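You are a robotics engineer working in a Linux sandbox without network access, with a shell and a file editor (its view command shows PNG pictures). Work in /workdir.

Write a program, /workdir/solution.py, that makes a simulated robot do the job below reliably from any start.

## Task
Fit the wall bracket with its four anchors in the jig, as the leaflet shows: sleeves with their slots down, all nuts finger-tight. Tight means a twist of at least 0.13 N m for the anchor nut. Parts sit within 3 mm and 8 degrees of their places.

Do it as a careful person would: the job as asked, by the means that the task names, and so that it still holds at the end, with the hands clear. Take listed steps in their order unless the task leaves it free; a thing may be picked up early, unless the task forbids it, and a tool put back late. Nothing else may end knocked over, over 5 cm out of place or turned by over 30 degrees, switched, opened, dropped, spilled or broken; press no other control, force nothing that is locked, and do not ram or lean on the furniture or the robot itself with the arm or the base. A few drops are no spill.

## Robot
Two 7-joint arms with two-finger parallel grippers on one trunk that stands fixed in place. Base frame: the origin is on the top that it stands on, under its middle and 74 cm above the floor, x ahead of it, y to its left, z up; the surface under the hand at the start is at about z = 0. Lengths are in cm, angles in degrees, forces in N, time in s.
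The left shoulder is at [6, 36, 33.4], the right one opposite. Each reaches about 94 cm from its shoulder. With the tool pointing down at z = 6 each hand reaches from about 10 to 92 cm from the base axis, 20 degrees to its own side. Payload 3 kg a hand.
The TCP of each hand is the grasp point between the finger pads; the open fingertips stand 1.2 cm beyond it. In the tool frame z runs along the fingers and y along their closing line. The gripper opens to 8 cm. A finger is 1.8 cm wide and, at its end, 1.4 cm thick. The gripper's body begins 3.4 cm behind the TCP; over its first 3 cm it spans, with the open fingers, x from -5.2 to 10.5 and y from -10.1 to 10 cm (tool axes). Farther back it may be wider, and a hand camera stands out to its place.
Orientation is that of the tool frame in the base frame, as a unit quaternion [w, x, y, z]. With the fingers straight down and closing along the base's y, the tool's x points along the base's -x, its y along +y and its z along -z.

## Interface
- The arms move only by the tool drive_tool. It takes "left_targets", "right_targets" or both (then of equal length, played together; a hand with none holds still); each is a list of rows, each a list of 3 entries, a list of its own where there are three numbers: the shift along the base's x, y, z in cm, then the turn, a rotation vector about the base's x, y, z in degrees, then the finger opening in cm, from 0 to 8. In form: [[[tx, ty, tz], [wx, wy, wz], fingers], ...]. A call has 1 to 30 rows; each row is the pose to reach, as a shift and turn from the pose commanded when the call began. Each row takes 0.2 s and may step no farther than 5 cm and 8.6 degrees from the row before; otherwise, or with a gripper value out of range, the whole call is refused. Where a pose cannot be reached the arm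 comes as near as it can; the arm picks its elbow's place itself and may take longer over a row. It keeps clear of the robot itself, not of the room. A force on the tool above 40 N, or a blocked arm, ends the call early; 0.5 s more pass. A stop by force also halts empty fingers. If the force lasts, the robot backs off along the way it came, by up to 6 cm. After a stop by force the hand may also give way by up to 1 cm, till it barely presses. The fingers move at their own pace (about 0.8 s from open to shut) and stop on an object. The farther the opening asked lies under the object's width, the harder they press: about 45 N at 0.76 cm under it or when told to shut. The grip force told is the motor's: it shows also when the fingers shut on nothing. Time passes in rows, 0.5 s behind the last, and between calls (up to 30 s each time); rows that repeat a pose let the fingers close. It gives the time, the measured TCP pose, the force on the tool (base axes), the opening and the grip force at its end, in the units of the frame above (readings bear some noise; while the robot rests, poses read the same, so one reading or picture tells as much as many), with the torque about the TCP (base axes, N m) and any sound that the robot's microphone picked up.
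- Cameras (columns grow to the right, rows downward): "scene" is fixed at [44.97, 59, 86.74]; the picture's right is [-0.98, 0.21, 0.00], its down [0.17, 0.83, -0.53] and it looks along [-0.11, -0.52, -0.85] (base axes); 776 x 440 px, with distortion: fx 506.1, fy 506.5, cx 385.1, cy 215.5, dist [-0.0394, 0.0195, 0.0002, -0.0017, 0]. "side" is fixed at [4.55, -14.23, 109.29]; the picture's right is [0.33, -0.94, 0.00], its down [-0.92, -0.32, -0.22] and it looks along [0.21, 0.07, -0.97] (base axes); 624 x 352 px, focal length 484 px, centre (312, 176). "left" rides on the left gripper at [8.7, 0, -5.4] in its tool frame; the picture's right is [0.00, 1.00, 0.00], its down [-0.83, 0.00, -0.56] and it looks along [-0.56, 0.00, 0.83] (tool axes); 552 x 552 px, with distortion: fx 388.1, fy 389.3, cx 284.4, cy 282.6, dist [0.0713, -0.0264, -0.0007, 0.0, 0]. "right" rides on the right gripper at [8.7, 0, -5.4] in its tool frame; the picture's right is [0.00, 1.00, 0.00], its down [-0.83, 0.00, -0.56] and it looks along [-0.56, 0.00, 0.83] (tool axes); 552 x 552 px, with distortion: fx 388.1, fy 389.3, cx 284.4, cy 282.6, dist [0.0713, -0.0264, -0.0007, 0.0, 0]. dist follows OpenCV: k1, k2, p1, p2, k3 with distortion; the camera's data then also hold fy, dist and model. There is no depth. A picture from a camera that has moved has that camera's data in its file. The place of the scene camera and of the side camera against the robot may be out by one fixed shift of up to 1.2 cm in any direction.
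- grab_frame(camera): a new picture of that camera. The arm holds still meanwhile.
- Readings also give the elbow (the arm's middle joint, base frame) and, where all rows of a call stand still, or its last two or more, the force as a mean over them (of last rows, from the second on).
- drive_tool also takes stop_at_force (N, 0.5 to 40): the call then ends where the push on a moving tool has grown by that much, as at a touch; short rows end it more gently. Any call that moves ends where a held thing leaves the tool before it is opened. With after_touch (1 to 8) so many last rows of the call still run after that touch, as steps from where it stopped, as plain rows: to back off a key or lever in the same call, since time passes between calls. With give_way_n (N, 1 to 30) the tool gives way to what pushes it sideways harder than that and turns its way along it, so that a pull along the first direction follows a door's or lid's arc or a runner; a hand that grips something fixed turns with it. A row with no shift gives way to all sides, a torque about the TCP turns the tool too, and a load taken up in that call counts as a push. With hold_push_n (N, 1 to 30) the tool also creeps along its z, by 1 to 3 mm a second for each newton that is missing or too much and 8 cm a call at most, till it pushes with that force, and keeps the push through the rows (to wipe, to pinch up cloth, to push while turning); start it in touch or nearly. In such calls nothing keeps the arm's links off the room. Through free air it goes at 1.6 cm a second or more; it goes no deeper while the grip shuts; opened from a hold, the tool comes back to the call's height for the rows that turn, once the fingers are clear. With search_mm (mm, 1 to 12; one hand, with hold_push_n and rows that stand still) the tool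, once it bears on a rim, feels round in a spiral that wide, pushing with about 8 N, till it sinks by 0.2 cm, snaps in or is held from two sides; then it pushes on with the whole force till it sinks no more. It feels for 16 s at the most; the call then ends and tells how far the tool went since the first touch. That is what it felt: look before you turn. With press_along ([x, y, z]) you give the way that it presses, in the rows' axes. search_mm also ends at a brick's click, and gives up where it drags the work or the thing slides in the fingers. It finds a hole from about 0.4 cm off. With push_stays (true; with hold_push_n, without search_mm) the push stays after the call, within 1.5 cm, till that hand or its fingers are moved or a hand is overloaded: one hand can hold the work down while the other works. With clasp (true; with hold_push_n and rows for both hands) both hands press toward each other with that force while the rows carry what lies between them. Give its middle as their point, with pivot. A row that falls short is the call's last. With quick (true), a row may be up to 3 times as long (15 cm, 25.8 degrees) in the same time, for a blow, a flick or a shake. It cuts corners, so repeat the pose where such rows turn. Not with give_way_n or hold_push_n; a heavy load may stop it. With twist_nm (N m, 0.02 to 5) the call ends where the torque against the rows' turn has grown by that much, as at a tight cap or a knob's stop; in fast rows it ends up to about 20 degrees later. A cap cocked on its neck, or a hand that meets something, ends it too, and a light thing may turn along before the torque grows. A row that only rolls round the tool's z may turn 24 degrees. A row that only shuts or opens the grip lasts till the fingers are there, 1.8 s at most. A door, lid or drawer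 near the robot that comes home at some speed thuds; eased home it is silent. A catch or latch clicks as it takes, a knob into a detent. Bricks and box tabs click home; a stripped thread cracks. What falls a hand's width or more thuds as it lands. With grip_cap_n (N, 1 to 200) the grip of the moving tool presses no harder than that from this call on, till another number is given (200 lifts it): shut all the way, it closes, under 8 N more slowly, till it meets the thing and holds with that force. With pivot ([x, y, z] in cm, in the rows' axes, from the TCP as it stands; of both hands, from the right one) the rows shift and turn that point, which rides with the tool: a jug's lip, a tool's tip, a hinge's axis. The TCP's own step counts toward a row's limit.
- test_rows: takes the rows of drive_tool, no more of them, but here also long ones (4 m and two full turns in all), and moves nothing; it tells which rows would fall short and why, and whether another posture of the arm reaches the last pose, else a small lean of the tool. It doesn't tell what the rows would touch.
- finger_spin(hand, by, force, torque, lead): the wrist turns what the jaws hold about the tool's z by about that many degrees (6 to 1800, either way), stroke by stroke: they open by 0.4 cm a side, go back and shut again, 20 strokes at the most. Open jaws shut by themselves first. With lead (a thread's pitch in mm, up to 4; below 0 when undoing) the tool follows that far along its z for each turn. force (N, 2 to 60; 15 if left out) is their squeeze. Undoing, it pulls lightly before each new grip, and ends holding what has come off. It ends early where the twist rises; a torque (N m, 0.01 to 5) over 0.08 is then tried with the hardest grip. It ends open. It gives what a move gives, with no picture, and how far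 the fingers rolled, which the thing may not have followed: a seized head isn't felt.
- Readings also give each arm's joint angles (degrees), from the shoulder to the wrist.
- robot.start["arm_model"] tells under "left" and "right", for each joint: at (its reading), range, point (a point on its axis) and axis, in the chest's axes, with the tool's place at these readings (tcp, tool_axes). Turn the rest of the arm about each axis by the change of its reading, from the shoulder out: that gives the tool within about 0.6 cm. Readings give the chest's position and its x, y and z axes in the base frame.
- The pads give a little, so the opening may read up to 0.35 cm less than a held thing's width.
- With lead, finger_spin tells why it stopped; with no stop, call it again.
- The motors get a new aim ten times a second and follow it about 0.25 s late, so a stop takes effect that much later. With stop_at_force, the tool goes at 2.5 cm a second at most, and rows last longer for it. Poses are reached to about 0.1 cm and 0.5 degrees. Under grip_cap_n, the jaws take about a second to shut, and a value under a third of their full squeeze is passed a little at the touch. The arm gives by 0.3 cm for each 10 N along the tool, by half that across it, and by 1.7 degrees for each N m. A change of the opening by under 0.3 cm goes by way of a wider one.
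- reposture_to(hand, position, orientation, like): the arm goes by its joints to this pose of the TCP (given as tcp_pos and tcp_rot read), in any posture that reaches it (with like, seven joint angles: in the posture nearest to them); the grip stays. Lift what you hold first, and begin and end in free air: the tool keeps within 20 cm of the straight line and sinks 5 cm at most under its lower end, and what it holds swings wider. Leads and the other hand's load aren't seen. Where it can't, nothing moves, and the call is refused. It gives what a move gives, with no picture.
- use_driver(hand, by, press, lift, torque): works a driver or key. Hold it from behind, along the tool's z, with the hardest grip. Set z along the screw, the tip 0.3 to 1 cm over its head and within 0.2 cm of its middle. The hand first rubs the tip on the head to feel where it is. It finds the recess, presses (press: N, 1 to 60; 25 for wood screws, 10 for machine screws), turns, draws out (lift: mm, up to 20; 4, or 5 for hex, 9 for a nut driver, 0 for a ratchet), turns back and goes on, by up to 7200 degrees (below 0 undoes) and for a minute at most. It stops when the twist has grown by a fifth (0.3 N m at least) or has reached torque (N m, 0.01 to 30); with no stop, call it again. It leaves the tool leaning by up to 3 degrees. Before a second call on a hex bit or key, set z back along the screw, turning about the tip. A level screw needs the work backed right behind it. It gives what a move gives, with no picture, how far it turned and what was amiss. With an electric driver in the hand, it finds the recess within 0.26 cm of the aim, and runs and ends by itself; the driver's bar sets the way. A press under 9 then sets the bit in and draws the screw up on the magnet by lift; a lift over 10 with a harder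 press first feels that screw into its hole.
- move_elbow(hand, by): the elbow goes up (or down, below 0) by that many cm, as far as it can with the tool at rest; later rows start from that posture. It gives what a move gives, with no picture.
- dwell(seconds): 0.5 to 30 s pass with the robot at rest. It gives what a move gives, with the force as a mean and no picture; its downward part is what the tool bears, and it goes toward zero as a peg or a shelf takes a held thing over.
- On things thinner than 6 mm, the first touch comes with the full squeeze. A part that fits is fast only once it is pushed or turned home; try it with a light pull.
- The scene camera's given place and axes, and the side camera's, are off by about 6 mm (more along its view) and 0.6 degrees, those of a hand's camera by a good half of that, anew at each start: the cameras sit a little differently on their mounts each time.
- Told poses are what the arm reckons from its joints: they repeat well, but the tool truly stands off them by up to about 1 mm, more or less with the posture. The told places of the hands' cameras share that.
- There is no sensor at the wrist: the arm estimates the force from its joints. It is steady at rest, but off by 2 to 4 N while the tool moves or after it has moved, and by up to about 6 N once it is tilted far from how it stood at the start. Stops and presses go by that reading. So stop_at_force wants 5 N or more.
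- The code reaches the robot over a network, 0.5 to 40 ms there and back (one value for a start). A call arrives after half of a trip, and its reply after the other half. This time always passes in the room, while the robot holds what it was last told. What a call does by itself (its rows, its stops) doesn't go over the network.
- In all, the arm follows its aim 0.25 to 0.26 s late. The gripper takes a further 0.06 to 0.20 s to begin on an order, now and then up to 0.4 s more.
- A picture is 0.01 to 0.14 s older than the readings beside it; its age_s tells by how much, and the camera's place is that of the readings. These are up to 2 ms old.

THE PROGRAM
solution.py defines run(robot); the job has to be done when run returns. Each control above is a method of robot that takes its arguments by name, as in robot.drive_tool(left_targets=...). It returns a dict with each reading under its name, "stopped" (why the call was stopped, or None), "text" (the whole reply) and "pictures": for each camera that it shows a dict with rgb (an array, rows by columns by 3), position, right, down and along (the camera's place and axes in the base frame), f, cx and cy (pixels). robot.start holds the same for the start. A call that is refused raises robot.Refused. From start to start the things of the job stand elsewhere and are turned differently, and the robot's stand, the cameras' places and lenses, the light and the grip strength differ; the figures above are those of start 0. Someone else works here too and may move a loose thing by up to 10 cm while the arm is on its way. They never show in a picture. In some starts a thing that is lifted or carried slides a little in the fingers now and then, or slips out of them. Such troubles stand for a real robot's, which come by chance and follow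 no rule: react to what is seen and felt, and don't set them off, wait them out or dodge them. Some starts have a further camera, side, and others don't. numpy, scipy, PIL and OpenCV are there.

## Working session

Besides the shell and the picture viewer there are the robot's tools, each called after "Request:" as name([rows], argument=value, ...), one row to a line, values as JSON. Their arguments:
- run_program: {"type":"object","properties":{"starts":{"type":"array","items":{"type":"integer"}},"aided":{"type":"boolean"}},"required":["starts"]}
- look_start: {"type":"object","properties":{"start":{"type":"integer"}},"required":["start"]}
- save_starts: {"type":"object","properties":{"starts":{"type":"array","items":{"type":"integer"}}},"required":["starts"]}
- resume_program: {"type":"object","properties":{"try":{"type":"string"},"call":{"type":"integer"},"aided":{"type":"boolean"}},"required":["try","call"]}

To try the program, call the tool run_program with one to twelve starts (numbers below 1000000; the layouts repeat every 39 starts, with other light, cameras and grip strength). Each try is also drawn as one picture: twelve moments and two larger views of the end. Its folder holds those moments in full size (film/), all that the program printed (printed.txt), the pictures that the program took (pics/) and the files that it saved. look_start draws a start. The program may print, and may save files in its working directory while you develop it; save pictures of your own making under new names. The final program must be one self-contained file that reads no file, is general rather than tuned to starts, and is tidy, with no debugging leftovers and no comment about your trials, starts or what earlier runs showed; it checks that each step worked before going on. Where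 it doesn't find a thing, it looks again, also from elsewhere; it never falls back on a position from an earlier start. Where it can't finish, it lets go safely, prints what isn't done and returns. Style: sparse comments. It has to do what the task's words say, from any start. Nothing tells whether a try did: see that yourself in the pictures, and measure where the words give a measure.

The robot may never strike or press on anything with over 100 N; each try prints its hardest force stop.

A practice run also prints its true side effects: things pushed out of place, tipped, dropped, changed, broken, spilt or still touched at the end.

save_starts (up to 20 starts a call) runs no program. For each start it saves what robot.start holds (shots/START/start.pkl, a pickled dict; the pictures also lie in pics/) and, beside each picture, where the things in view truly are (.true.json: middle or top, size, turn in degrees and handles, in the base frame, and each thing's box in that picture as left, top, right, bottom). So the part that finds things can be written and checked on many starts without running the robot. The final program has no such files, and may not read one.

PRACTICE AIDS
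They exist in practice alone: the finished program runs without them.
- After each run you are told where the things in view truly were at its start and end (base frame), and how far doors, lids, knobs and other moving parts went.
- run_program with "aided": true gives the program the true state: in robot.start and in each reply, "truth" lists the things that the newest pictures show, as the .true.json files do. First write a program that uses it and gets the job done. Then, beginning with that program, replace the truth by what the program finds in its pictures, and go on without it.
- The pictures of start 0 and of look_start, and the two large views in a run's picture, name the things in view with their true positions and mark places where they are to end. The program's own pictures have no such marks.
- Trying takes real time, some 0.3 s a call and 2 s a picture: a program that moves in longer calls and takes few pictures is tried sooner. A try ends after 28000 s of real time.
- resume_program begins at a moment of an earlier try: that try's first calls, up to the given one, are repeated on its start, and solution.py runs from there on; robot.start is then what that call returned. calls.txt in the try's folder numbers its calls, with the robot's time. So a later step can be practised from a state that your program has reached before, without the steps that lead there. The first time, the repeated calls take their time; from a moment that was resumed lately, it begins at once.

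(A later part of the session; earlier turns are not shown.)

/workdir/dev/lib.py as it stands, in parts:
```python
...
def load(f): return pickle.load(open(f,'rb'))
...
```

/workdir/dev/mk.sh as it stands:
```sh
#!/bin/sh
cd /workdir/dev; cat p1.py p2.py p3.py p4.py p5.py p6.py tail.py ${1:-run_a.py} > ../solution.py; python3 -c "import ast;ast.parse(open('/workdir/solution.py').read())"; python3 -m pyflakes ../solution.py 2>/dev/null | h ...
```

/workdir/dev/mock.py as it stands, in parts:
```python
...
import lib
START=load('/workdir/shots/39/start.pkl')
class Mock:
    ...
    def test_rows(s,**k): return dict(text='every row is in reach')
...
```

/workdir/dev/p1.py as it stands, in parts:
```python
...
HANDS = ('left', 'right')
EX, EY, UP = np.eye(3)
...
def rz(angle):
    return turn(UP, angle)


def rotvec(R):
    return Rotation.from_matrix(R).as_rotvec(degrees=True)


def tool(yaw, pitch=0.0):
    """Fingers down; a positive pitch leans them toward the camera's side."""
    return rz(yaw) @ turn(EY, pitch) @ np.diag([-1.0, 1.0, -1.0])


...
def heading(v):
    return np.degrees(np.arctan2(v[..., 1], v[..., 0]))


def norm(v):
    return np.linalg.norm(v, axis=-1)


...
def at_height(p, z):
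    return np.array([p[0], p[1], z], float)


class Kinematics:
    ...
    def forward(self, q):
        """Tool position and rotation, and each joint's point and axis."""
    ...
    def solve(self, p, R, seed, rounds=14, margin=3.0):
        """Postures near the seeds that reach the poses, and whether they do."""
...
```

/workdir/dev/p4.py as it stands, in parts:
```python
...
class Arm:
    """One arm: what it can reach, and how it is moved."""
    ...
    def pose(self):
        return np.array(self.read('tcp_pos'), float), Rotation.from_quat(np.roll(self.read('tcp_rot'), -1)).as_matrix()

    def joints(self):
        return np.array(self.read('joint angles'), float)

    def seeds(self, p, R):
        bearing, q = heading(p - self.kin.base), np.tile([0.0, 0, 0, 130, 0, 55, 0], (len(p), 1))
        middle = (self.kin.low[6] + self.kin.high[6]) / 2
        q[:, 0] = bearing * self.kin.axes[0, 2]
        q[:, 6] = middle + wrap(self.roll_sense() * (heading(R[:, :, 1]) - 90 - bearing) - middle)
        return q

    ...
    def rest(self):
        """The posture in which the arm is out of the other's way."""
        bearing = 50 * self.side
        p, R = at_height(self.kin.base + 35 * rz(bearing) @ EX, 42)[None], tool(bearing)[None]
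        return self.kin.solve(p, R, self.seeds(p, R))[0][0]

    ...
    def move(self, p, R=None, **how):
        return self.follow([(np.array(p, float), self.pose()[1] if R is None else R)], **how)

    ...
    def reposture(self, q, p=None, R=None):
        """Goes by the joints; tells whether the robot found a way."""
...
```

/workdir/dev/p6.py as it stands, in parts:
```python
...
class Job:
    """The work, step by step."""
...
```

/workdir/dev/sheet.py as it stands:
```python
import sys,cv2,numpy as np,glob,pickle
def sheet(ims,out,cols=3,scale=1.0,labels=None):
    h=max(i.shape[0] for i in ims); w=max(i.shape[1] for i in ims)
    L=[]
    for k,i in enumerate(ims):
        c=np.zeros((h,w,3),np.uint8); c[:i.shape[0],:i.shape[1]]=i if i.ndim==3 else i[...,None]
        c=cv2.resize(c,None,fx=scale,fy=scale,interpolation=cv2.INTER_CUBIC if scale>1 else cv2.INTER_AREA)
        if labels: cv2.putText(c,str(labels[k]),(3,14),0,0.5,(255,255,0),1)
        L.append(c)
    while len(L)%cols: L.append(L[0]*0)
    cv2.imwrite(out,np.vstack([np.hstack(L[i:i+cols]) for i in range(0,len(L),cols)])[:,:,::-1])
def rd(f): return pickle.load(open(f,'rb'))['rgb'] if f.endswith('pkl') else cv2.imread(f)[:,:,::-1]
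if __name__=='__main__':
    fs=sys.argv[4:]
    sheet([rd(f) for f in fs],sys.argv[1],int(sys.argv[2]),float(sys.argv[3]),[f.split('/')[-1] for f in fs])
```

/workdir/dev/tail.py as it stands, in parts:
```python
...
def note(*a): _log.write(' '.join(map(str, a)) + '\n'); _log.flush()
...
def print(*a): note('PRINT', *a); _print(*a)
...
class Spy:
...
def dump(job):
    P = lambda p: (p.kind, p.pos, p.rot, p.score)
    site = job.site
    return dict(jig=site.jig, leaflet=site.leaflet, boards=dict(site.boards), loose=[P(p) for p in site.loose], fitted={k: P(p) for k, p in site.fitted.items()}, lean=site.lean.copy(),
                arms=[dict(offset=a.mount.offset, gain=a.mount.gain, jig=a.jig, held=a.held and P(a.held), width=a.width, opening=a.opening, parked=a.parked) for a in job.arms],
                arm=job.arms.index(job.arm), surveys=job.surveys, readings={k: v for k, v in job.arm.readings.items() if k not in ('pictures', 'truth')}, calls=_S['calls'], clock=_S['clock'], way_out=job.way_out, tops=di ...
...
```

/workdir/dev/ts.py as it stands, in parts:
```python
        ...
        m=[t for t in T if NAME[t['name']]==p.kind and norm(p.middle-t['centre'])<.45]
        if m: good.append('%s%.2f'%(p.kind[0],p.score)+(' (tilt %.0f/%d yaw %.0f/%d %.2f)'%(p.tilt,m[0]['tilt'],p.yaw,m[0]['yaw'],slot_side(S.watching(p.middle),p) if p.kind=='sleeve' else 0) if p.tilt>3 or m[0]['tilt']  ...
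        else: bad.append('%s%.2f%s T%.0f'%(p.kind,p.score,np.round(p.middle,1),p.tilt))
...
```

```bash
cd /workdir/runs; grep -a -B6 -A3 -m1 "REFUSED" 014_start196/log.txt | cut -c1-420; echo; for d in 014_*; do echo "== $d"; grep -a -m2 "^pick" $d/log.txt | cut -c1-150;  grep -a -m1 "would meet" $d/log.txt | cut -c1-320; done
```

```text
  call right drive_tool 125.1 [ 36.13 -13.89   5.1 ] 2.38 [-0.9, 3.1, 1.3] [ 38.3  12.2  -1.7 159.2   0.3   8.7 -53.8] #82 207s 
  call right drive_tool 126.8 [ 36.09 -13.94  14.13] 2.38 [0.0, 2.9, -0.8] [ 38.   -7.   -1.9 161.   -1.2  26.1 -52.7] #83 209s 
cpu 1.2
CHECKPOINT 1 advance bolt call 83 clock 126.8
pick right <bolt [24.31 39.17  5.86] y0 t0 s0.55> yaw 48 pitch 0 cost 0.52 [76.3  50.35  0.   59.12 -0.01 70.53 28.31]
  call right drive_tool 128.3 [ 36.08 -13.91  17.62] 2.49 [-0.6, 3.4, -1.0] [ 37.9 -13.2  -1.7 160.1  -1.1  33.6 -52.9] #84 211s 
  REFUSED reposture_to it found no way there; nothing moved
  call right reposture_to 131.0 [ 30.75 -11.21  42.06] 2.49 [-0.5, 2.2, -1.0] [ 44.8 -38.2   0.2 141.2   0.1  77.   28.2] #86 214s 
  REFUSED reposture_to it found no way there; nothing moved
  call right drive_tool 134.9 [27.22 36.27 25.56] 2.49 [-1.9, 3.1, -0.1] [ 64.3  43.7  14.7  66.1 -10.7  71.5  33.2] #88 219s ['right hand out of reach, approached as far as the arm can: row 16 (row 16: the arm would meet the other arm; short by 2.7 cm and 1.0 degrees)']

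== 014_start196
pick right <sleeve [26.5   4.53  4.08] y-0 t0 s0.71> yaw -240 pitch 0 cost 0.68 [ 63.15  -1.32  -0.01 145.66  -0.    35.67 -56.85]
pick right <bolt [24.31 39.17  5.86] y0 t0 s0.55> yaw 48 pitch 0 cost 0.52 [76.3  50.35  0.   59.12 -0.01 70.53 28.31]
  call right drive_tool 134.9 [27.22 36.27 25.56] 2.49 [-1.9, 3.1, -0.1] [ 64.3  43.7  14.7  66.1 -10.7  71.5  33.2] #88 219s ['right hand out of reach, approached as far as the arm can: row 16 (row 16: the arm would meet the other arm; short by 2.7 cm and 1.0 degrees)']
== 014_start197
pick right <sleeve [32.52 -5.73  4.16] y-0 t0 s0.72> yaw -216 pitch 0 cost 0.64 [ 48.77  -9.3    0.   155.07  -0.    34.22 -95.23]
pick right <nut [33.18  0.55  1.68] y46 t0 s0.66> yaw 76 pitch 0 cost 2.16 [ 53.36   4.33   0.   146.06  -0.    29.61 -23.04]
  call right drive_tool 350.6 [19.49 21.53 21.38] 2.5 [-1.4, 0.3, -0.3] [ 63.5  15.8  13.9 116.6  -5.4  48.4 -39.4] #261 611s ['right hand out of reach, approached as far as the arm can: row 10 (row 10: the arm would meet the other arm; short by 2.0 cm and 0.0 degrees)', 'head pan, tilt: [7.6, 67.1]']
== 014_start200
pick left <nut [34.43  6.3   0.44] y14 t0 s0.73> yaw -56 pitch 0 cost 2.67 [ 46.25  -1.81  -0.01 154.31  -0.    27.5  -10.07]
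pick right <bolt [20.82 35.7   5.85] y0 t0 s0.54> yaw -192 pitch -20 cost 1.91 [  72.14   40.92    2.28   76.4    20.34   65.62 -103.08]
  call right drive_tool 144.5 [22.09 34.5  23.03] 2.55 [1.1, 0.7, -1.9] [ 63.   38.6  13.2  79.2  12.2  64.7 -99.6] #89 229s ['right hand out of reach, approached as far as the arm can: row 16 (row 16: the arm would meet the other arm; short by 2.3 cm and 1.0 degrees)']
== 014_start201
pick left <nut [44.21  2.33  0.44] y48 t0 s0.67> yaw -12 pitch 10 cost 1.74 [ 39.58  14.3    0.69 128.79   6.41  45.88  23.76]
pick right <bolt [24.79 27.86  5.88] y0 t0 s0.49> yaw -216 pitch 0 cost 0.71 [ 73.61  26.98  -0.    98.55  -0.    54.45 -70.39]
  test right hand would fall short: row 2, 3 (row 2: the arm would meet the other arm; short by 9.0 cm and 0.0 degrees; no clear posture reaches the last pose from here; it does with the tool turned by [-2.0, 15.0, 0.0] degrees about the base axes)
== 014_start202
pick left <nut [27.71  1.83  1.68] y25 t0 s0.68> yaw -65 pitch 0 cost 2.57 [ 57.58  -2.59  -0.   155.41   0.01  27.19  -7.65]
pick right <bolt [23.46 22.1   5.84] y-0 t0 s0.55> yaw -216 pitch 0 cost 0.7 [ 73.27  17.55   0.   113.25  -0.    49.2  -70.74]
  call right drive_tool 166.4 [24.17 25.19 21.12] 2.51 [1.3, 0.5, -1.5] [ 75.6  22.9  -2.4 105.6   1.2  51.7 -34.8] #109 281s ['right hand out of reach, approached as far as the arm can: row 6 (row 6: the arm would meet the other arm; short by 2.2 cm and 0.0 degrees)', 'head pan, tilt: [13.8, 70.0]']
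== 014_start203
pick right <bolt [26.9  34.38  5.81] y0 t0 s0.56> yaw -240 pitch 0 cost 0.7 [ 73.46  40.1    0.    76.83  -0.    63.08 -46.53]
pick right <bolt [26.91 34.34  5.8 ] y0 t0 s0.57> yaw -264 pitch 0 cost 0.7 [ 73.44  40.01   0.    76.98  -0.    63.02 -22.55]
  call right drive_tool 118.8 [27.74 33.34 22.86] 2.54 [0.3, -2.7, -0.9] [ 45.8  43.9  37.7  78.  -27.3  67.1 -33. ] #71 199s ['right hand out of reach, approached as far as the arm can: row 15 (row 15: the arm would meet the other arm; short by 1.9 cm and 1.0 degrees)']
== 014_start204
pick right <sleeve [29.86  7.75  4.12] y0 t0 s0.61> yaw -204 pitch 0 cost 0.67 [ 61.41   5.13  -0.   137.17  -0.    37.7  -94.59]
pick right <bolt [24.79 33.84  5.88] y-0 t0 s0.48> yaw -180 pitch 0 cost 0.2 [  74.94   37.76    0.     80.83    0.     61.41 -105.07]
  call right drive_tool 137.5 [25.8  32.67 23.01] 2.48 [-0.5, 1.0, -0.1] [ 40.4  45.   46.5  81.3 -33.4  68.2 -87.8] #90 221s ['right hand out of reach, approached as far as the arm can: row 15 (row 15: the arm would meet the other arm; short by 2.2 cm and 1.0 degrees)']
== 014_start206
pick right <sleeve [33.49 21.26  4.13] y-0 t0 s0.62> yaw -264 pitch 0 cost 0.68 [ 64.37  24.87  -0.   107.51  -0.01  47.62 -31.64]
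pick right <nut [32.16 13.52  1.65] y31 t0 s0.67> yaw -179 pitch 0 cost 2.09 [  62.17   18.07   -0.    125.27   -0.01   36.67 -118.4 ]
  call right drive_tool 163.3 [24.59 32.06 24.28] 2.55 [-0.4, -0.7, -1.6] [ 47.   37.9  36.2  84.6 -23.4  65.1 -54.4] #107 270s ['right hand out of reach, approached as far as the arm can: row 15 (row 15: the arm would meet the other arm; short by 4.2 cm and 2.0 degrees)']
== 014_start207
pick left <nut [ 33.15 -17.64   0.43] y43 t0 s0.75> yaw -77 pitch 0 cost 0.99 [ 63.16  23.63  -0.   116.16   0.    40.2  -14.32]
pick left <nut [ 27.9  -10.51   1.65] y-4 t0 s0.67> yaw -24 pitch 0 cost 3.18 [ 64.79  11.99   0.   134.72   0.    33.28  40.61]
  call right drive_tool 239.1 [13.58 15.71 22.26] 2.5 [0.3, 1.3, -0.3] [ 61.1   4.4  20.6 130.9  -2.4  44.9 -59.6] #173 398s ['right hand out of reach, approached as far as the arm can: row 11 (row 11: the arm would meet the other arm; short by 1.3 cm and 1.0 degrees)']
== 014_start208
pick right <bolt [23.75 37.43  5.81] y-0 t0 s0.51> yaw -168 pitch 0 cost 0.84 [  76.4    45.12    0.01   68.22   -0.01   66.66 -115.59]
pick right <bolt [23.77 37.36  5.8 ] y0 t0 s0.46> yaw -144 pitch 0 cost 0.87 [  76.37   44.93    0.01   68.54   -0.01   66.53 -139.62]
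  call right drive_tool 116.1 [26.1  34.95 24.81] 2.56 [0.6, 0.5, -0.3] [  46.9   46.3   41.2   72.8  -30.2   71.5 -101. ] #71 185s ['right hand out of reach, approached as far as the arm can: row 16 (row 16: the arm would meet the other arm; short by 2.4 cm and 1.0 degrees)']
== 014_start210
pick right <nut [26.18 21.47  1.61] y26 t0 s0.73> yaw 56 pitch 0 cost 2.6 [ 70.66  24.74   0.   114.33  -0.    40.93  14.73]
pick right <nut [33.66 20.83  1.65] y42 t0 s0.67> yaw 62 pitch 0 cost 2.57 [ 64.05  28.06   0.   108.85  -0.    43.09   2.29]
  call right drive_tool 168.8 [26.13 32.96 22.25] 2.55 [0.9, 0.6, -1.0] [ 36.2  50.4  54.5  80.  -41.8  70.7 -37.2] #107 276s ['right hand out of reach, approached as far as the arm can: row 15 (row 15: the arm would meet the other arm; short by 1.1 cm and 1.0 degrees)']
== 014_start211
pick right <nut [31.95 20.88  1.67] y1 t0 s0.65> yaw 1 pitch 0 cost 2.89 [ 65.45  27.05  -0.   110.57  -0.    42.37  64.01]
pick right <bolt [23.83 33.4   5.83] y0 t0 s0.59> yaw 24 pitch 0 cost 0.24 [75.57 36.3  -0.   83.28 -0.   60.42 51.56]
  call right drive_tool 142.7 [28.   28.01 27.59] 2.5 [0.4, -0.5, -1.0] [57.  26.3 16.9 91.5 -8.2 63.6 56.4] #90 230s ['right hand out of reach, approached as far as the arm can: row 13 (row 13: the arm would meet the other arm; short by 2.5 cm and 1.0 degrees)']
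```

```bash
cd /workdir/dev; cat lib.py | head -40; cat > ko.py <<'E'
from lib import *
import re,glob
START=load('/workdir/shots/39/start.pkl')
class R0: start=START
arms=[Arm(R0,h,dict(START)) for h in HANDS]; arms[0].other,arms[1].other=arms[1],arms[0]
rows=[]
for f in sorted(glob.glob('/workdir/runs/0*/log.txt')):
    last={}
    for l in open(f,errors='ignore'):
        m=re.match(r'  call (left|right) (\w+) \S+ \[([^\]]*)\] (\S+) \[[^\]]*\] \[([^\]]*)\](.*)',l)
        if not m: continue
        h=m.group(1); q=np.array(m.group(5).split(),float); 
        if len(q)!=7: continue
        last[h]=q; o='left' if h=='right' else 'right'
        if o in last: rows.append((f.split('/')[3],h,q,last[o],np.array(m.group(3).split(),float),'other arm' in m.group(6),m.group(6)))
print(len(rows),sum(r[5] for r in rows))
pickle.dump(rows,open('ko.pkl','wb'))
seen=set()
for run,h,q,qo,p,b,t in rows:
    if b and (run,tuple(np.round(p/3))) not in seen:
        seen.add((run,tuple(np.round(p/3))))
        a=arms[HANDS.index(h)]; tcp,rot,pts,ax=a.kin.forward(q); tcpo,roto,ptso,axo=a.other.kin.forward(qo)
        print(run,h,p,'j5',pts[0,4],'j6',pts[0,5],'j7',pts[0,6],'yaw %.0f'%heading(rot[0][:,1]),'z',rot[0][:,2],'qo',qo[:4])
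for a in arms:
    t,r,pts,ax=a.kin.forward(a.rest()); print(a.rest(),pts[0],ax[0],a.kin.low,a.kin.high)
E
python3 ko.py
```

```text
import pickle,glob,sys,time,json
sys.path.insert(0,'/workdir/dev')
from sheet import sheet
import os
for _f in ('p1','p2','p3','p4','p5','p6'):
    if os.path.exists(f'/workdir/dev/{_f}.py'): exec(compile(open(f'/workdir/dev/{_f}.py').read(),_f+'.py','exec'))
np.set_printoptions(precision=2,suppress=True,linewidth=200)
def load(f): return pickle.load(open(f,'rb'))
def mkview(f,M):
    p=load(f); h='left' if '_left' in f else 'right'
    v=View(p,p['tcp'][0],p['gap'],M[h]); v.truth=p.get('truth'); v.hand=h; v.file=f; return v
def survey_views(run,pat='*survey.pkl'):
    M={h:Mount() for h in HANDS}; V=[mkview(f,M) for f in sorted(glob.glob(f'{run}/snap_{pat}'))]
    for h in HANDS: balance([v for v in V if v.hand==h])
    return V,M
def u8(a): return np.clip(np.nan_to_num(a),0,255).astype(np.uint8)
def alltruth(V):
    out=[]
    for v in V:
        for t in v.truth or []:
            if not any(o['name']==t['name'] and norm(np.subtract(o['centre'],t['centre']))<.3 for o in out): out.append(t)
    return out
RUNS=[f'../runs/009_start{s}' for s in (81,82,88,92,97,98,110,111,114,115)]
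def calibrated(run,pat='*survey.pkl'):
    V,M=survey_views(run,pat); jig,off=load('/workdir/dev/cal009.pkl')[run]
    for h in HANDS: M[h].offset=off[h]
    for v in V: v.update()
    return V,jig
def overlay(v,part,model=None,half=None,zoom=6):
    model=model or EDGES[part.kind]; e=model((v.pos-part.pos)@part.rot); px=v.project(e[:,:3]@part.rot.T+part.pos)
    c=((px.max(0)+px.min(0))/2); half=half or int((px.max(0)-px.min(0)).max()/2+8); zoom=400/(2*half)
    A=np.array([[zoom,0,200-zoom*c[0]],[0,zoom,200-zoom*c[1]]]); im=cv2.warpAffine(u8(v.image()*1.2),A,(400,400),flags=cv2.INTER_CUBIC)
    for p in px@A[:,:2].T+A[:,2]: cv2.circle(im,(int(round(p[0]*4)),int(round(p[1]*4))),5,(255,0,255),-1,cv2.LINE_AA,2)
    return im
NAME={'anchor nut':'nut','anchor washer':'washer','slotted sleeve':'sleeve','anchor bolt':'bolt','wall bracket':'bracket'}
BASES=[(np.array([6.44,36]),8.0),(np.array([6.44,-36]),8.0),(np.array([.6,0]),6.0)]
VERBOSE=True
def note(*a):
    if VERBOSE: print(*a)
def remarks(r): return ''
5728 102
012_start195 right [20.95 30.76 17.15] j5 [27.84 22.53 36.85] j6 [27.84 22.53 36.85] j7 [24.38 31.05 26.48] yaw 94 z [-0.35 -0.03 -0.94] qo [-48.6 -38.2  -1.2 141.2]
013_start195 left [ 25.89 -28.74  18.03] j5 [ 26.41 -17.31  37.42] j6 [ 26.41 -17.31  37.42] j7 [ 26.09 -27.43  27.96] yaw 176 z [-0.02 -0.13 -0.99] qo [-48.5 -38.2  -1.3 141.2]
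014_start196 right [27.22 36.27 25.56] j5 [25.38 27.68 46.19] j6 [25.38 27.68 46.19] j7 [27.14 36.29 35.48] yaw 135 z [ 0. -0. -1.] qo [-48.6 -38.1  -1.1 141.2]
014_start196 right [27.15 36.49 25.48] j5 [25.32 27.91 46.13] j6 [25.32 27.91 46.13] j7 [27.19 36.49 35.41] yaw -57 z [-0.01 -0.   -1.  ] qo [-48.5 -38.2  -1.2 141.3]
014_start196 right [24.38 32.51 24.01] j5 [24.74 23.74 44.68] j6 [24.74 23.74 44.68] j7 [24.41 32.49 33.94] yaw -80 z [ 0. -0. -1.] qo [-48.5 -38.2  -1.2 141.3]
014_start196 right [26.61 29.63 27.23] j5 [24.47 21.12 48.01] j6 [24.47 21.12 48.01] j7 [26.53 29.67 37.3 ] yaw 122 z [ 0. -0. -1.] qo [-48.5 -37.9  -1.2 141. ]
014_start197 right [19.49 21.53 21.38] j5 [17.99 12.96 42.12] j6 [17.99 12.96 42.12] j7 [19.48 21.59 31.37] yaw -150 z [ 0.   -0.01 -1.  ] qo [-48.6 -38.2  -1.  141.2]
014_start197 right [19.97 21.   23.7 ] j5 [18.45 12.43 44.4 ] j6 [18.45 12.43 44.4 ] j7 [20.02 21.03 33.65] yaw -105 z [ 0.   -0.01 -1.  ] qo [-48.6 -38.   -1.2 141.1]
014_start197 right [19.43 21.46 22.98] j5 [18.09 12.76 43.71] j6 [18.09 12.76 43.71] j7 [19.5  21.45 33.01] yaw -128 z [-0.01  0.   -1.  ] qo [-48.7 -38.   -1.  141.1]
014_start197 right [22.59 18.35 26.49] j5 [20.31  9.8  47.15] j6 [20.31  9.8  47.15] j7 [22.55 18.31 36.45] yaw 73 z [-0.  0. -1.] qo [-48.6 -38.2  -1.3 141.3]
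014_start197 right [22.22 18.73 26.1 ] j5 [20.13 10.25 46.79] j6 [20.13 10.25 46.79] j7 [22.33 18.72 36.04] yaw -11 z [-0.01 -0.   -1.  ] qo [-48.4 -38.2  -1.4 141.3]
014_start200 right [22.09 34.5  23.03] j5 [25.59 24.8  43.06] j6 [25.59 24.8  43.06] j7 [25.36 33.77 32.49] yaw -102 z [-0.32  0.07 -0.94] qo [-48.6 -38.3  -1.1 141.3]
014_start200 right [24.94 30.17 27.47] j5 [28.2  18.79 46.56] j6 [28.2  18.79 46.56] j7 [28.69 28.33 36.52] yaw 66 z [-0.38  0.19 -0.9 ] qo [-48.7 -38.4  -1.  141.4]
014_start200 right [35.8  22.41 22.54] j5 [27.75 23.92 43.41] j6 [27.75 23.92 43.41] j7 [32.2  26.88 30.63] yaw -142 z [ 0.36 -0.45 -0.82] qo [-48.9 -38.3  -0.7 141.2]
014_start201 right [24.29 32.77 21.47] j5 [26.29 24.18 42.15] j6 [26.29 24.18 42.15] j7 [24.23 32.75 31.46] yaw -130 z [ 0.  0. -1.] qo [-48.6 -38.1  -1.2 141.1]
014_start201 right [25.42 31.42 23.2 ] j5 [25.15 22.66 43.94] j6 [25.15 22.66 43.94] j7 [25.45 31.45 33.23] yaw -80 z [-0. -0. -1.] qo [-49.3 -38.1  -0.4 141.1]
014_start201 right [25.51 31.41 23.23] j5 [25.15 22.6  43.88] j6 [25.15 22.6  43.88] j7 [25.5  31.38 33.16] yaw -56 z [ 0.01 -0.   -1.  ] qo [-48.4 -38.3  -1.4 141.3]
014_start201 right [26.07 35.42 24.83] j5 [25.73 26.54 45.53] j6 [25.73 26.54 45.53] j7 [26.05 35.37 34.86] yaw -117 z [ 0.  0. -1.] qo [-48.5 -38.2  -1.3 141.2]
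014_start201 right [26.96 29.45 25.54] j5 [24.86 20.83 46.18] j6 [24.86 20.83 46.18] j7 [26.94 29.41 35.49] yaw -153 z [ 0.  0. -1.] qo [-48.5 -38.   -1.3 141. ]
014_start201 right [26.73 34.62 25.74] j5 [24.81 26.06 46.44] j6 [24.81 26.06 46.44] j7 [26.63 34.65 35.73] yaw 135 z [ 0. -0. -1.] qo [-48.6 -38.2  -1.1 141.1]
014_start202 right [24.17 25.19 21.12] j5 [21.62 16.83 41.86] j6 [21.62 16.83 41.86] j7 [24.23 25.2  31.12] yaw -163 z [-0. -0. -1.] qo [-48.4 -38.2  -1.3 141.2]
014_start202 right [22.82 27.11 23.72] j5 [22.93 18.4  44.41] j6 [22.93 18.4  44.41] j7 [22.77 27.15 33.67] yaw -126 z [ 0. -0. -1.] qo [-48.2 -38.2  -1.4 141.3]
014_start203 right [27.74 33.34 22.86] j5 [27.23 24.52 43.53] j6 [27.23 24.52 43.53] j7 [27.8  33.33 32.85] yaw -151 z [-0.  0. -1.] qo [-49.7 -38.2  -0.1 141.2]
014_start203 right [28.84 31.93 24.64] j5 [26.69 23.46 45.33] j6 [26.69 23.46 45.33] j7 [28.86 31.97 34.62] yaw -176 z [-0. -0. -1.] qo [-48.7 -38.3  -0.8 141.4]
014_start203 right [27.31 33.89 22.18] j5 [27.62 25.19 42.91] j6 [27.62 25.19 42.91] j7 [27.34 33.95 32.18] yaw -127 z [-0. -0. -1.] qo [-48.6 -38.1  -1.1 141.1]
014_start204 right [25.8  32.67 23.01] j5 [26.07 23.91 43.72] j6 [26.07 23.91 43.72] j7 [25.89 32.68 32.99] yaw -91 z [-0. -0. -1.] qo [-48.5 -38.2  -1.1 141.2]
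014_start204 right [29.3  36.22 24.01] j5 [27.38 27.74 44.68] j6 [27.38 27.74 44.68] j7 [29.33 36.28 33.94] yaw 160 z [-0.01 -0.   -1.  ] qo [-48.5 -38.2  -1.2 141.2]
014_start206 right [24.59 32.06 24.28] j5 [24.3  23.21 45.  ] j6 [24.3  23.21 45.  ] j7 [24.69 32.02 34.31] yaw -128 z [-0.  0. -1.] qo [-49.7 -37.9  -0.2 141. ]
014_start206 right [20.18 20.96 25.49] j5 [20.85  7.29 43.34] j6 [20.85  7.29 43.34] j7 [23.84 16.93 33.85] yaw 52 z [-0.37  0.4  -0.84] qo [-48.6 -38.2  -1.2 141.3]
014_start206 right [18.82 21.91 23.72] j5 [23.48  9.01 41.56] j6 [23.48  9.01 41.56] j7 [24.34 18.13 31.16] yaw 62 z [-0.55  0.38 -0.74] qo [-48.3 -38.2  -1.4 141.3]
014_start206 right [26.54 29.61 26.91] j5 [24.59 21.09 47.68] j6 [24.59 21.09 47.68] j7 [26.58 29.65 36.96] yaw 122 z [-0.01  0.   -1.  ] qo [-48.6 -38.1  -1.  141.1]
014_start206 right [25.71 35.78 26.24] j5 [24.09 27.23 46.98] j6 [24.09 27.23 46.98] j7 [25.7  35.85 36.25] yaw 63 z [-0. -0. -1.] qo [-48.5 -38.4  -1.2 141.5]
014_start206 right [27.03 34.15 28.12] j5 [25.28 25.62 48.84] j6 [25.28 25.62 48.84] j7 [27.09 34.18 38.1 ] yaw 133 z [-0.01 -0.   -1.  ] qo [-49.7 -38.3  -0.2 141.4]
014_start207 right [13.58 15.71 22.26] j5 [12.58  6.99 42.98] j6 [12.58  6.99 42.98] j7 [13.63 15.74 32.29] yaw -127 z [ 0.  0. -1.] qo [-48.4 -38.3  -1.3 141.4]
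014_start207 left [ 24.57 -17.69  15.51] j5 [ 21.27 -15.65  37.68] j6 [ 21.27 -15.65  37.68] j7 [ 23.21 -20.74  24.94] yaw -24 z [ 0.14  0.31 -0.94] qo [-48.  -38.3  -1.5 141.3]
014_start207 right [13.15 19.92 21.27] j5 [14.2   8.33 40.53] j6 [14.2   8.33 40.53] j7 [15.78 18.   30.72] yaw 61 z [-0.26  0.19 -0.95] qo [-48.6 -38.1  -1.1 141.1]
014_start207 right [17.28 18.2  25.17] j5 [14.42  4.1  42.42] j6 [14.42  4.1  42.42] j7 [16.73 15.37 34.7 ] yaw -12 z [ 0.06  0.28 -0.96] qo [-48.5 -38.3  -1.3 141.3]
014_start208 right [26.1  34.95 24.81] j5 [25.77 26.1  45.39] j6 [25.77 26.1  45.39] j7 [26.02 34.92 34.71] yaw -81 z [ 0.  0. -1.] qo [-48.6 -38.2  -1.1 141.3]
014_start208 right [28.17 32.14 27.77] j5 [26.05 23.74 48.51] j6 [26.05 23.74 48.51] j7 [28.15 32.23 37.77] yaw 122 z [-0. -0. -1.] qo [-48.6 -38.   -1.3 141.1]
014_start208 right [24.38 36.64 22.18] j5 [23.73 26.32 42.18] j6 [23.73 26.32 42.18] j7 [27.15 34.6  31.6 ] yaw 54 z [-0.27  0.2  -0.94] qo [-48.5 -38.5  -1.1 141.5]
014_start208 right [17.76 23.1  22.95] j5 [16.81  9.59 40.85] j6 [16.81  9.59 40.85] j7 [19.43 20.18 32.29] yaw -150 z [-0.17  0.29 -0.94] qo [-48.6 -38.2  -1.1 141.2]
014_start210 right [26.13 32.96 22.25] j5 [26.72 24.2  42.99] j6 [26.72 24.2  42.99] j7 [26.07 32.98 32.29] yaw -138 z [ 0.  0. -1.] qo [-49.9 -38.4   0.  141.4]
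014_start210 right [29.32 28.38 27.4 ] j5 [27.01 19.88 48.14] j6 [27.01 19.88 48.14] j7 [29.38 28.36 37.43] yaw 98 z [-0.  0. -1.] qo [-48.8 -38.3  -0.9 141.3]
014_start210 right [28.26 30.14 25.73] j5 [26.17 21.57 46.43] j6 [26.17 21.57 46.43] j7 [28.34 30.11 35.73] yaw -165 z [-0.01  0.   -1.  ] qo [-48.5 -38.1  -1.1 141.1]
014_start210 right [27.83 36.96 23.77] j5 [27.51 28.1  44.42] j6 [27.51 28.1  44.42] j7 [27.8  36.95 33.76] yaw -140 z [ 0.01  0.01 -1.  ] qo [-50.1 -38.4   0.2 141.4]
014_start211 right [28.   28.01 27.59] j5 [25.84 19.57 48.35] j6 [25.84 19.57 48.35] j7 [27.96 28.07 37.61] yaw 110 z [-0. -0. -1.] qo [-50.  -38.    0.  141.1]
014_start211 right [25.92 30.91 24.51] j5 [24.17 22.24 45.13] j6 [24.17 22.24 45.13] j7 [25.99 30.86 34.43] yaw -140 z [-0.  0. -1.] qo [-48.9 -38.2  -0.9 141.3]
014_start211 right [24.95 32.17 22.98] j5 [25.65 23.41 43.66] j6 [25.65 23.41 43.66] j7 [24.99 32.17 32.95] yaw -115 z [-0. -0. -1.] qo [-48.4 -38.1  -1.3 141.1]
014_start211 right [24.54 32.5  22.45] j5 [25.01 19.62 40.91] j6 [25.01 19.62 40.91] j7 [26.77 29.99 31.89] yaw 42 z [-0.22  0.25 -0.94] qo [-48.4 -38.2  -1.2 141.3]
014_start211 right [25.23 35.48 25.42] j5 [25.29 26.78 46.17] j6 [25.29 26.78 46.17] j7 [25.21 35.53 35.43] yaw -117 z [ 0. -0. -1.] qo [-49.9 -38.3   0.  141.4]
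[-50.01 -38.21  -0.01 141.24  -0.    76.96  -0.01] [[ 6.   36.01 33.39]
 [ 6.   36.01 33.39]
 [-6.56 21.03 58.22]
 [-2.4  26.01 63.33]
 [22.84 56.08 62.7 ]
 [22.84 56.08 62.7 ]
 [28.49 62.83 52.  ]] [[ 0.    0.   -1.  ]
 [-0.77  0.64  0.  ]
 [ 0.4   0.47 -0.79]
 [-0.77  0.64 -0.  ]
 [-0.63 -0.75  0.23]
 [-0.77  0.64  0.  ]
 [-0.   -0.    1.  ]] [-164.  -99. -164.    6. -164.  -33. -209.] [164.  99. 164. 174. 164. 179. 119.]
[-50.   -38.22   0.   141.24   0.    76.98  -0.  ] [[  6.   -35.99  33.39]
 [  6.   -35.99  33.39]
 [ -6.57 -21.01  58.22]
 [ -2.4  -25.97  63.33]
 [ 22.84 -56.06  62.71]
 [ 22.84 -56.06  62.71]
 [ 28.49 -62.8   52.  ]] [[ 0.    0.    1.  ]
 [ 0.77  0.64  0.  ]
 [-0.4   0.47  0.79]
 [ 0.77  0.64 -0.  ]
 [ 0.63 -0.75 -0.23]
 [ 0.77  0.64 -0.  ]
 [ 0.   -0.   -1.  ]] [-164.  -99. -164.    6. -164.  -33. -209.] [164.  99. 164. 174. 164. 179. 119.]
```

```bash
cd /workdir/dev; cat > ko2.py <<'E'
from lib import *
from scipy.optimize import least_squares
START=load('/workdir/shots/39/start.pkl')
class R0: start=START
arms=[Arm(R0,h,dict(START)) for h in HANDS]; arms[0].other,arms[1].other=arms[1],arms[0]
rows=load('ko.pkl')
D=[]
for run,h,q,qo,p,b,t in rows:
    a=arms[HANDS.index(h)]
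    if norm(p[:2]-a.other.base[:2])>36: continue
    tcp,rot,pts,ax=a.kin.forward(q); _,_,ptso,axo=a.other.kin.forward(qo)
    sh=ptso[0,1]; u=axo[0,1]*np.sign(axo[0,1]@(p-sh))
    D.append((b,tcp[0],rot[0],pts[0],ax[0],sh,u,run,h,qo))
B=np.array([d[0] for d in D]); print(len(D),B.sum())
def feats(d,x):
    b,p,R,pts,ax,sh,u=d[:7]
    loc=np.array([[0,y,x[1]] for y in np.linspace(-x[2],x[2],7)]+[[0,0,z] for z in (-10,-13,-16,-19,-21)]+[[x[3],0,-5.4]]+[[0,y,-2.4] for y in (-3,3)])
    P=np.vstack([p+loc@R.T,pts[4]])
    r=np.array([x[4]]*7+[x[5]]*5+[x[6]]+[x[7]]*2+[x[8]])
    s=np.clip((P-sh)@u,0,x[0]); return norm(P-sh-s[:,None]*u)-r
def res(x):
    m=np.array([feats(d,x).min() for d in D]); return np.where(B,m,np.minimum(m,0)*2)
x=least_squares(res,[7,-6,6,9,11,12,9,9,11],loss='soft_l1',f_scale=.3).x; print(x); r=res(x); print(np.round(r[B],1)); print(np.sort(r[~B])[:10]/2)
for d,e in zip(D,r):
    if abs(e)>1: print(d[0],d[7],d[8],d[1],round(e,1),feats(d,x).argmin(),d[9][:2])
print(np.bincount([feats(d,x).argmin() for d in D if d[0]]))
E
python3 ko2.py | cut -c1-200 | head -50; ls /workdir/runs/014_start203/film | head -20
```

```text
690 102
[ 5.62 -5.83  6.24  5.67 12.89 13.71 12.28  9.   11.  ]
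[-0.4  1.4  1.4  0.9  3.9  3.7  1.4  1.5  1.1  0.5  0.1  0.4  0.5  0.2  0.6 -0.3  1.9  0.9  2.1  1.1 -0.1  5.3 -0.4  1.5  0.4  1.5  0.7  2.1 -0.2  2.5  0.5  0.8 -0.1 -0.1 -0.1 -0.1 -0.1 -0.1 -0.1
 -0.1  0.2 -0.1  1.9  0.1  1.7  1.6  1.9  3.5  0.7  2.   0.   1.8  0.7  2.1  0.8  3.1  2.2  2.3 -0.7  1.2  1.   0.3  0.2  0.4 -0.1 -0.6  0.5  1.7  0.5  0.7 -0.2  0.6  0.5  0.6  0.8  2.4  2.   1.
  1.2  0.3 -0.4  0.6  1.5  1.3 -0.1  0.6  2.3  0.6  2.2  2.1 -0.1  0.2  0.5  1.5 -0.3  1.1  0.9  0.1 -1.1  0.5  0.4 -0.4]
[-1.71 -1.01 -0.91 -0.87 -0.87 -0.7  -0.7  -0.59 -0.55 -0.53]
False 012_start195 right [20.48 30.61 18.06] -1.1 12 [-48.6 -38.2]
True 013_start195 left [ 25.93 -28.74  18.05] 1.4 6 [-48.5 -38.2]
True 013_start195 left [ 26.01 -28.73  18.05] 1.4 6 [-48.5 -38.2]
True 014_start196 right [27.24 36.2  25.47] 3.9 7 [-49.5 -38.5]
True 014_start196 right [27.13 36.48 25.41] 3.7 0 [-48.5 -38.2]
True 014_start196 right [27.07 36.48 25.47] 1.4 0 [-48.4 -38.2]
True 014_start196 right [27.15 36.32 25.54] 1.5 6 [-48.7 -38.3]
True 014_start196 right [27.27 36.27 25.62] 1.1 0 [-49.1 -38.1]
True 014_start197 right [22.53 18.32 26.45] 1.9 12 [-48.6 -38.2]
True 014_start197 right [21.98 18.38 26.52] 2.1 12 [-48.6 -38.2]
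True 014_start200 right [22.15 34.51 23.05] 1.1 5 [-48.6 -38.3]
False 014_start200 right [21.01 35.69 21.37] -1.7 12 [-48.3 -38.3]
False 014_start200 right [21.01 35.69 21.37] -1.7 12 [-48.3 -38.3]
False 014_start200 right [20.97 35.5  21.31] -1.8 12 [-48.3 -38.3]
False 014_start200 right [21.03 35.41 24.9 ] -3.4 12 [-48.3 -38.3]
True 014_start200 right [35.79 22.38 22.45] 5.3 11 [-48.9 -38.3]
True 014_start201 right [25.42 31.44 23.23] 1.5 7 [-49.3 -38.1]
True 014_start201 right [25.35 31.38 23.2 ] 1.5 7 [-48.1 -38.2]
True 014_start201 right [26.07 35.36 24.8 ] 2.1 0 [-49.4 -38.2]
True 014_start201 right [26.05 35.38 24.79] 2.5 7 [-48.4 -38.2]
True 014_start203 right [27.31 33.93 22.18] 1.9 6 [-48.6 -38.1]
True 014_start203 right [27.25 33.79 22.11] 1.7 6 [-50.  -38.2]
True 014_start203 right [27.42 33.82 22.21] 1.6 12 [-48.8 -38.4]
True 014_start203 right [27.3  33.91 22.31] 1.9 0 [-48.5 -38.3]
True 014_start203 right [27.31 33.88 22.24] 3.5 7 [-48.6 -38.2]
True 014_start204 right [25.85 32.64 22.99] 2.0 7 [-48.5 -38.2]
True 014_start204 right [25.71 32.68 22.87] 1.8 7 [-48.4 -38.1]
True 014_start204 right [29.28 36.25 23.94] 2.1 6 [-48.5 -38.2]
True 014_start204 right [28.48 37.02 22.73] 3.1 12 [-48.7 -38.3]
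True 014_start204 right [29.23 36.29 24.  ] 2.2 12 [-48.6 -38.3]
True 014_start204 right [29.19 36.26 23.95] 2.3 12 [-48.6 -38.4]
False 014_start206 right [24.62 32.   24.27] -1.4 6 [-49.7 -37.9]
True 014_start206 right [20.12 20.96 25.49] 1.2 12 [-48.6 -38.2]
True 014_start206 right [18.84 21.91 23.72] 1.0 12 [-48.3 -38.2]
False 014_start206 right [22.69 34.31 21.54] -1.4 12 [-48.5 -38.4]
False 014_start206 right [24.17 32.53 23.71] -1.2 0 [-48.8 -38.2]
True 014_start207 right [13.65 15.76 22.29] 1.7 0 [-48.4 -38.3]
True 014_start208 right [26.03 34.94 24.71] 2.4 7 [-48.6 -38.2]
True 014_start208 right [26.2  34.93 24.78] 2.0 0 [-49.6 -38.2]
True 014_start208 right [28.14 32.19 27.77] 1.2 12 [-48.6 -38. ]
False 014_start208 right [27.17 33.57 26.36] -1.1 6 [-49.4 -38.1]
True 014_start208 right [17.77 23.1  22.87] 1.5 7 [-48.6 -38.2]
True 014_start208 right [17.69 23.25 22.81] 1.3 7 [-48.5 -38.3]
True 014_start210 right [26.18 32.99 22.2 ] 2.3 7 [-48.4 -38.2]
00_0s.png
01_26s.png
02_57s.png
03_76s.png
04_102s.png
05_133s.png
06_174s.png
07_225s.png
08_282s.png
09_335s.png
10_427s.png
11_524s.png
```

View /workdir/runs/014_start203/film.png

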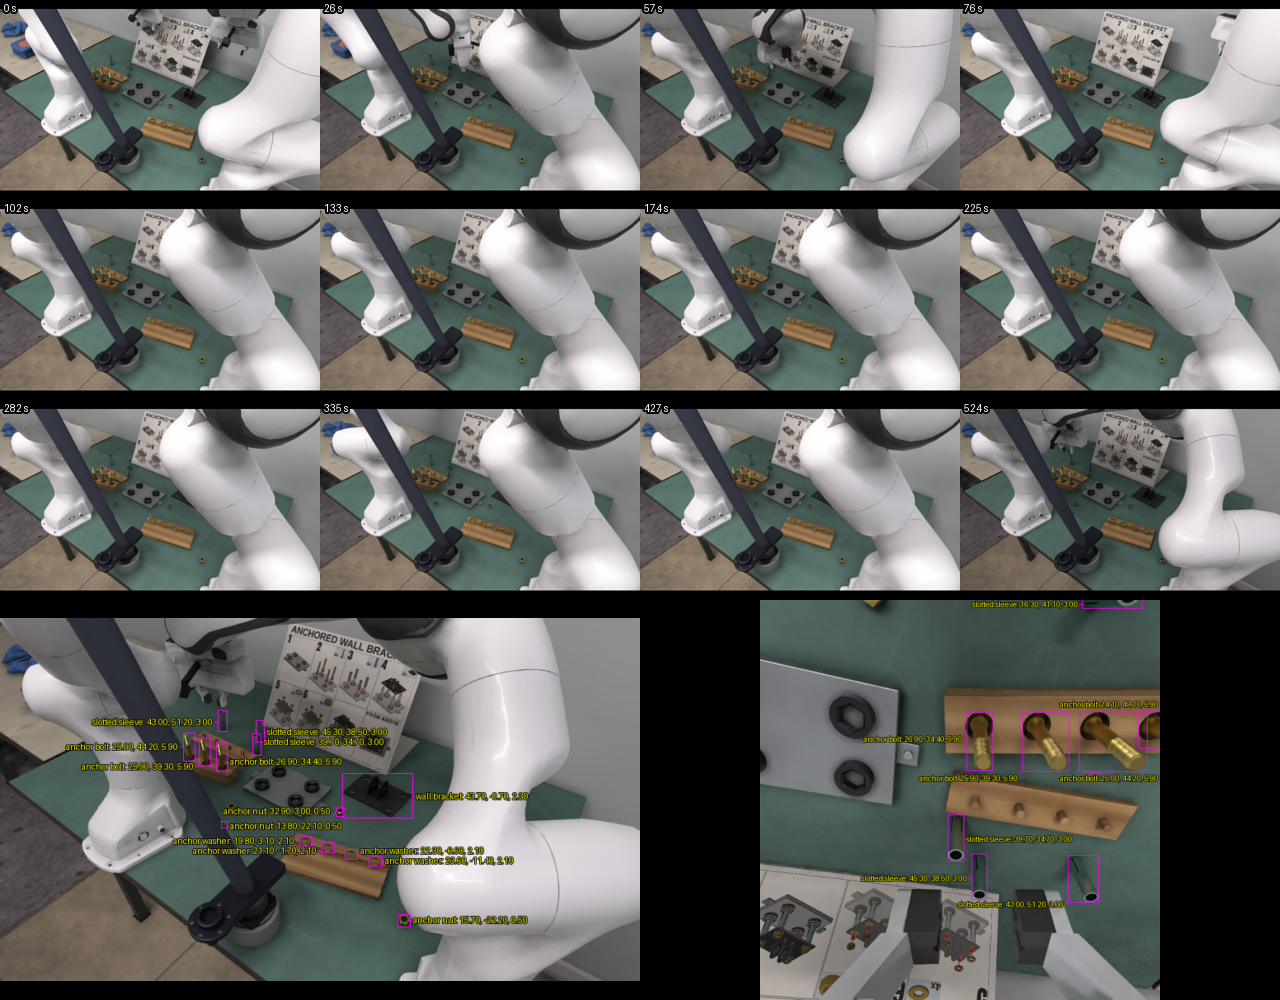

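```bash
cd /workdir/dev; cat > run_p.py <<'E'
import re
def run(robot):
    job = _S['job'] = Job(Spy(robot)); L, Rr = job.arms; out = []
    for a in job.arms: job.arm = a; a.move(at_height(a.pose()[0], 38))
    for name, q in (('b50', None), ('b100', [-100, -10, 0, 115, 0, 75, 0]), ('b150', [-150, -10, 0, 115, 0, 75, 0]), ('b0', [0, -75, 0, 100, 0, 140, 0])):
        q = L.rest() if q is None else np.array(q, float)
        Rr.reposture(Rr.rest())
        ok = L.reposture(q); note('POSTURE', name, ok, L.joints(), L.pose()[0])
        for yaw in (0, 90, -90, -170):
            p, R = np.array([38, 12, 22.]), tool(60 + yaw)
            qq = Rr.kin.solve(p[None], R[None], Rr.seeds(p[None], R[None]), 30)[0][0]; Rr.reposture(qq, p, R)
            p0, R0 = Rr.pose()
            for b in (20, 0, -30, -60):
                for z in (10, 16, 22):
                    d = rz(b) @ EX; Rt = tool(b + 90 + yaw)
                    P = [at_height(L.base + 30 * d, z), at_height(L.base + 6 * d, z)]
                    rows = [[list(map(float, x - p0)), list(map(float, rotvec(Rt @ R0.T))), 2.5] for x in P]
                    t = robot.test_rows(right_targets=rows)['text']; out.append((name, L.joints(), yaw, b, z, t))
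                    note('T', name, yaw, b, z, t[:150].replace('\n', ' '))
    pickle.dump(out, open('probe.pkl', 'wb'))
E
./mk.sh run_p.py
```

```text
(no output)
```

Request:
run_program(starts=[203], aided=true)

```text
start 203: the program ran to its end; ended at 107 s after 218 calls; force stops 0; side effects: none; picture: runs/015_start203/film.png
truly, at the start (base frame, cm): wall bracket middle [43.7, -0.7, 2.3], turned -93.0 degrees; anchor bolt middle [24.1, 49.1, 5.9], turned -75.0 degrees; slotted sleeve middle [39.7, 34.7, 3.0], turned 146.0 degrees; anchor washer middle [19.8, 3.1, 2.1], turned -76.0 degrees; anchor bolt middle [25.0, 44.2, 5.9], turned -58.0 degrees; slotted sleeve middle [45.3, 38.5, 3.0], turned 27.0 degrees; anchor washer middle [21.1, -1.7, 2.1], turned -76.0 degrees; anchor bolt middle [25.9, 39.3, 5.9], turned -91.0 degrees; slotted sleeve middle [43.0, 51.2, 3.0], turned -40.0 degrees; anchor washer middle [22.3, -6.6, 2.1], turned -76.0 degrees; anchor bolt middle [26.9, 34.4, 5.9], turned -46.0 degrees; slotted sleeve middle [16.3, 41.1, 3.0], turned 146.0 degrees; anchor washer middle [23.6, -11.4, 2.1], turned -76.0 degrees; anchor nut middle [15.7, -22.2, 0.5], turned -104.0 degrees; anchor nut middle [32.9, 3.0, 0.5], turned -9.0 degrees; anchor nut middle [13.8, 22.1, 0.5], turned 172.0 degrees
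truly, at the end (base frame, cm): wall bracket middle [43.7, -0.7, 2.3], turned -93.0 degrees; anchor bolt middle [24.1, 49.1, 5.9], turned -75.0 degrees; slotted sleeve middle [39.7, 34.7, 3.0], turned 146.0 degrees; anchor washer middle [19.8, 3.1, 2.1], turned -76.0 degrees; anchor bolt middle [25.0, 44.2, 5.9], turned -58.0 degrees; slotted sleeve middle [45.3, 38.5, 3.0], turned 27.0 degrees; anchor washer middle [21.1, -1.7, 2.1], turned -76.0 degrees; anchor bolt middle [25.9, 39.3, 5.9], turned -91.0 degrees; slotted sleeve middle [43.0, 51.2, 3.0], turned -40.0 degrees; anchor washer middle [22.3, -6.6, 2.1], turned -76.0 degrees; anchor bolt middle [26.9, 34.4, 5.9], turned -46.0 degrees; slotted sleeve middle [16.3, 41.1, 3.0], turned 146.0 degrees; anchor washer middle [23.6, -11.4, 2.1], turned -76.0 degrees; anchor nut middle [15.7, -22.2, 0.5], turned -104.0 degrees; anchor nut middle [32.9, 3.0, 0.5], turned -9.0 degrees; anchor nut middle [13.8, 22.1, 0.5], turned 172.0 degrees
```

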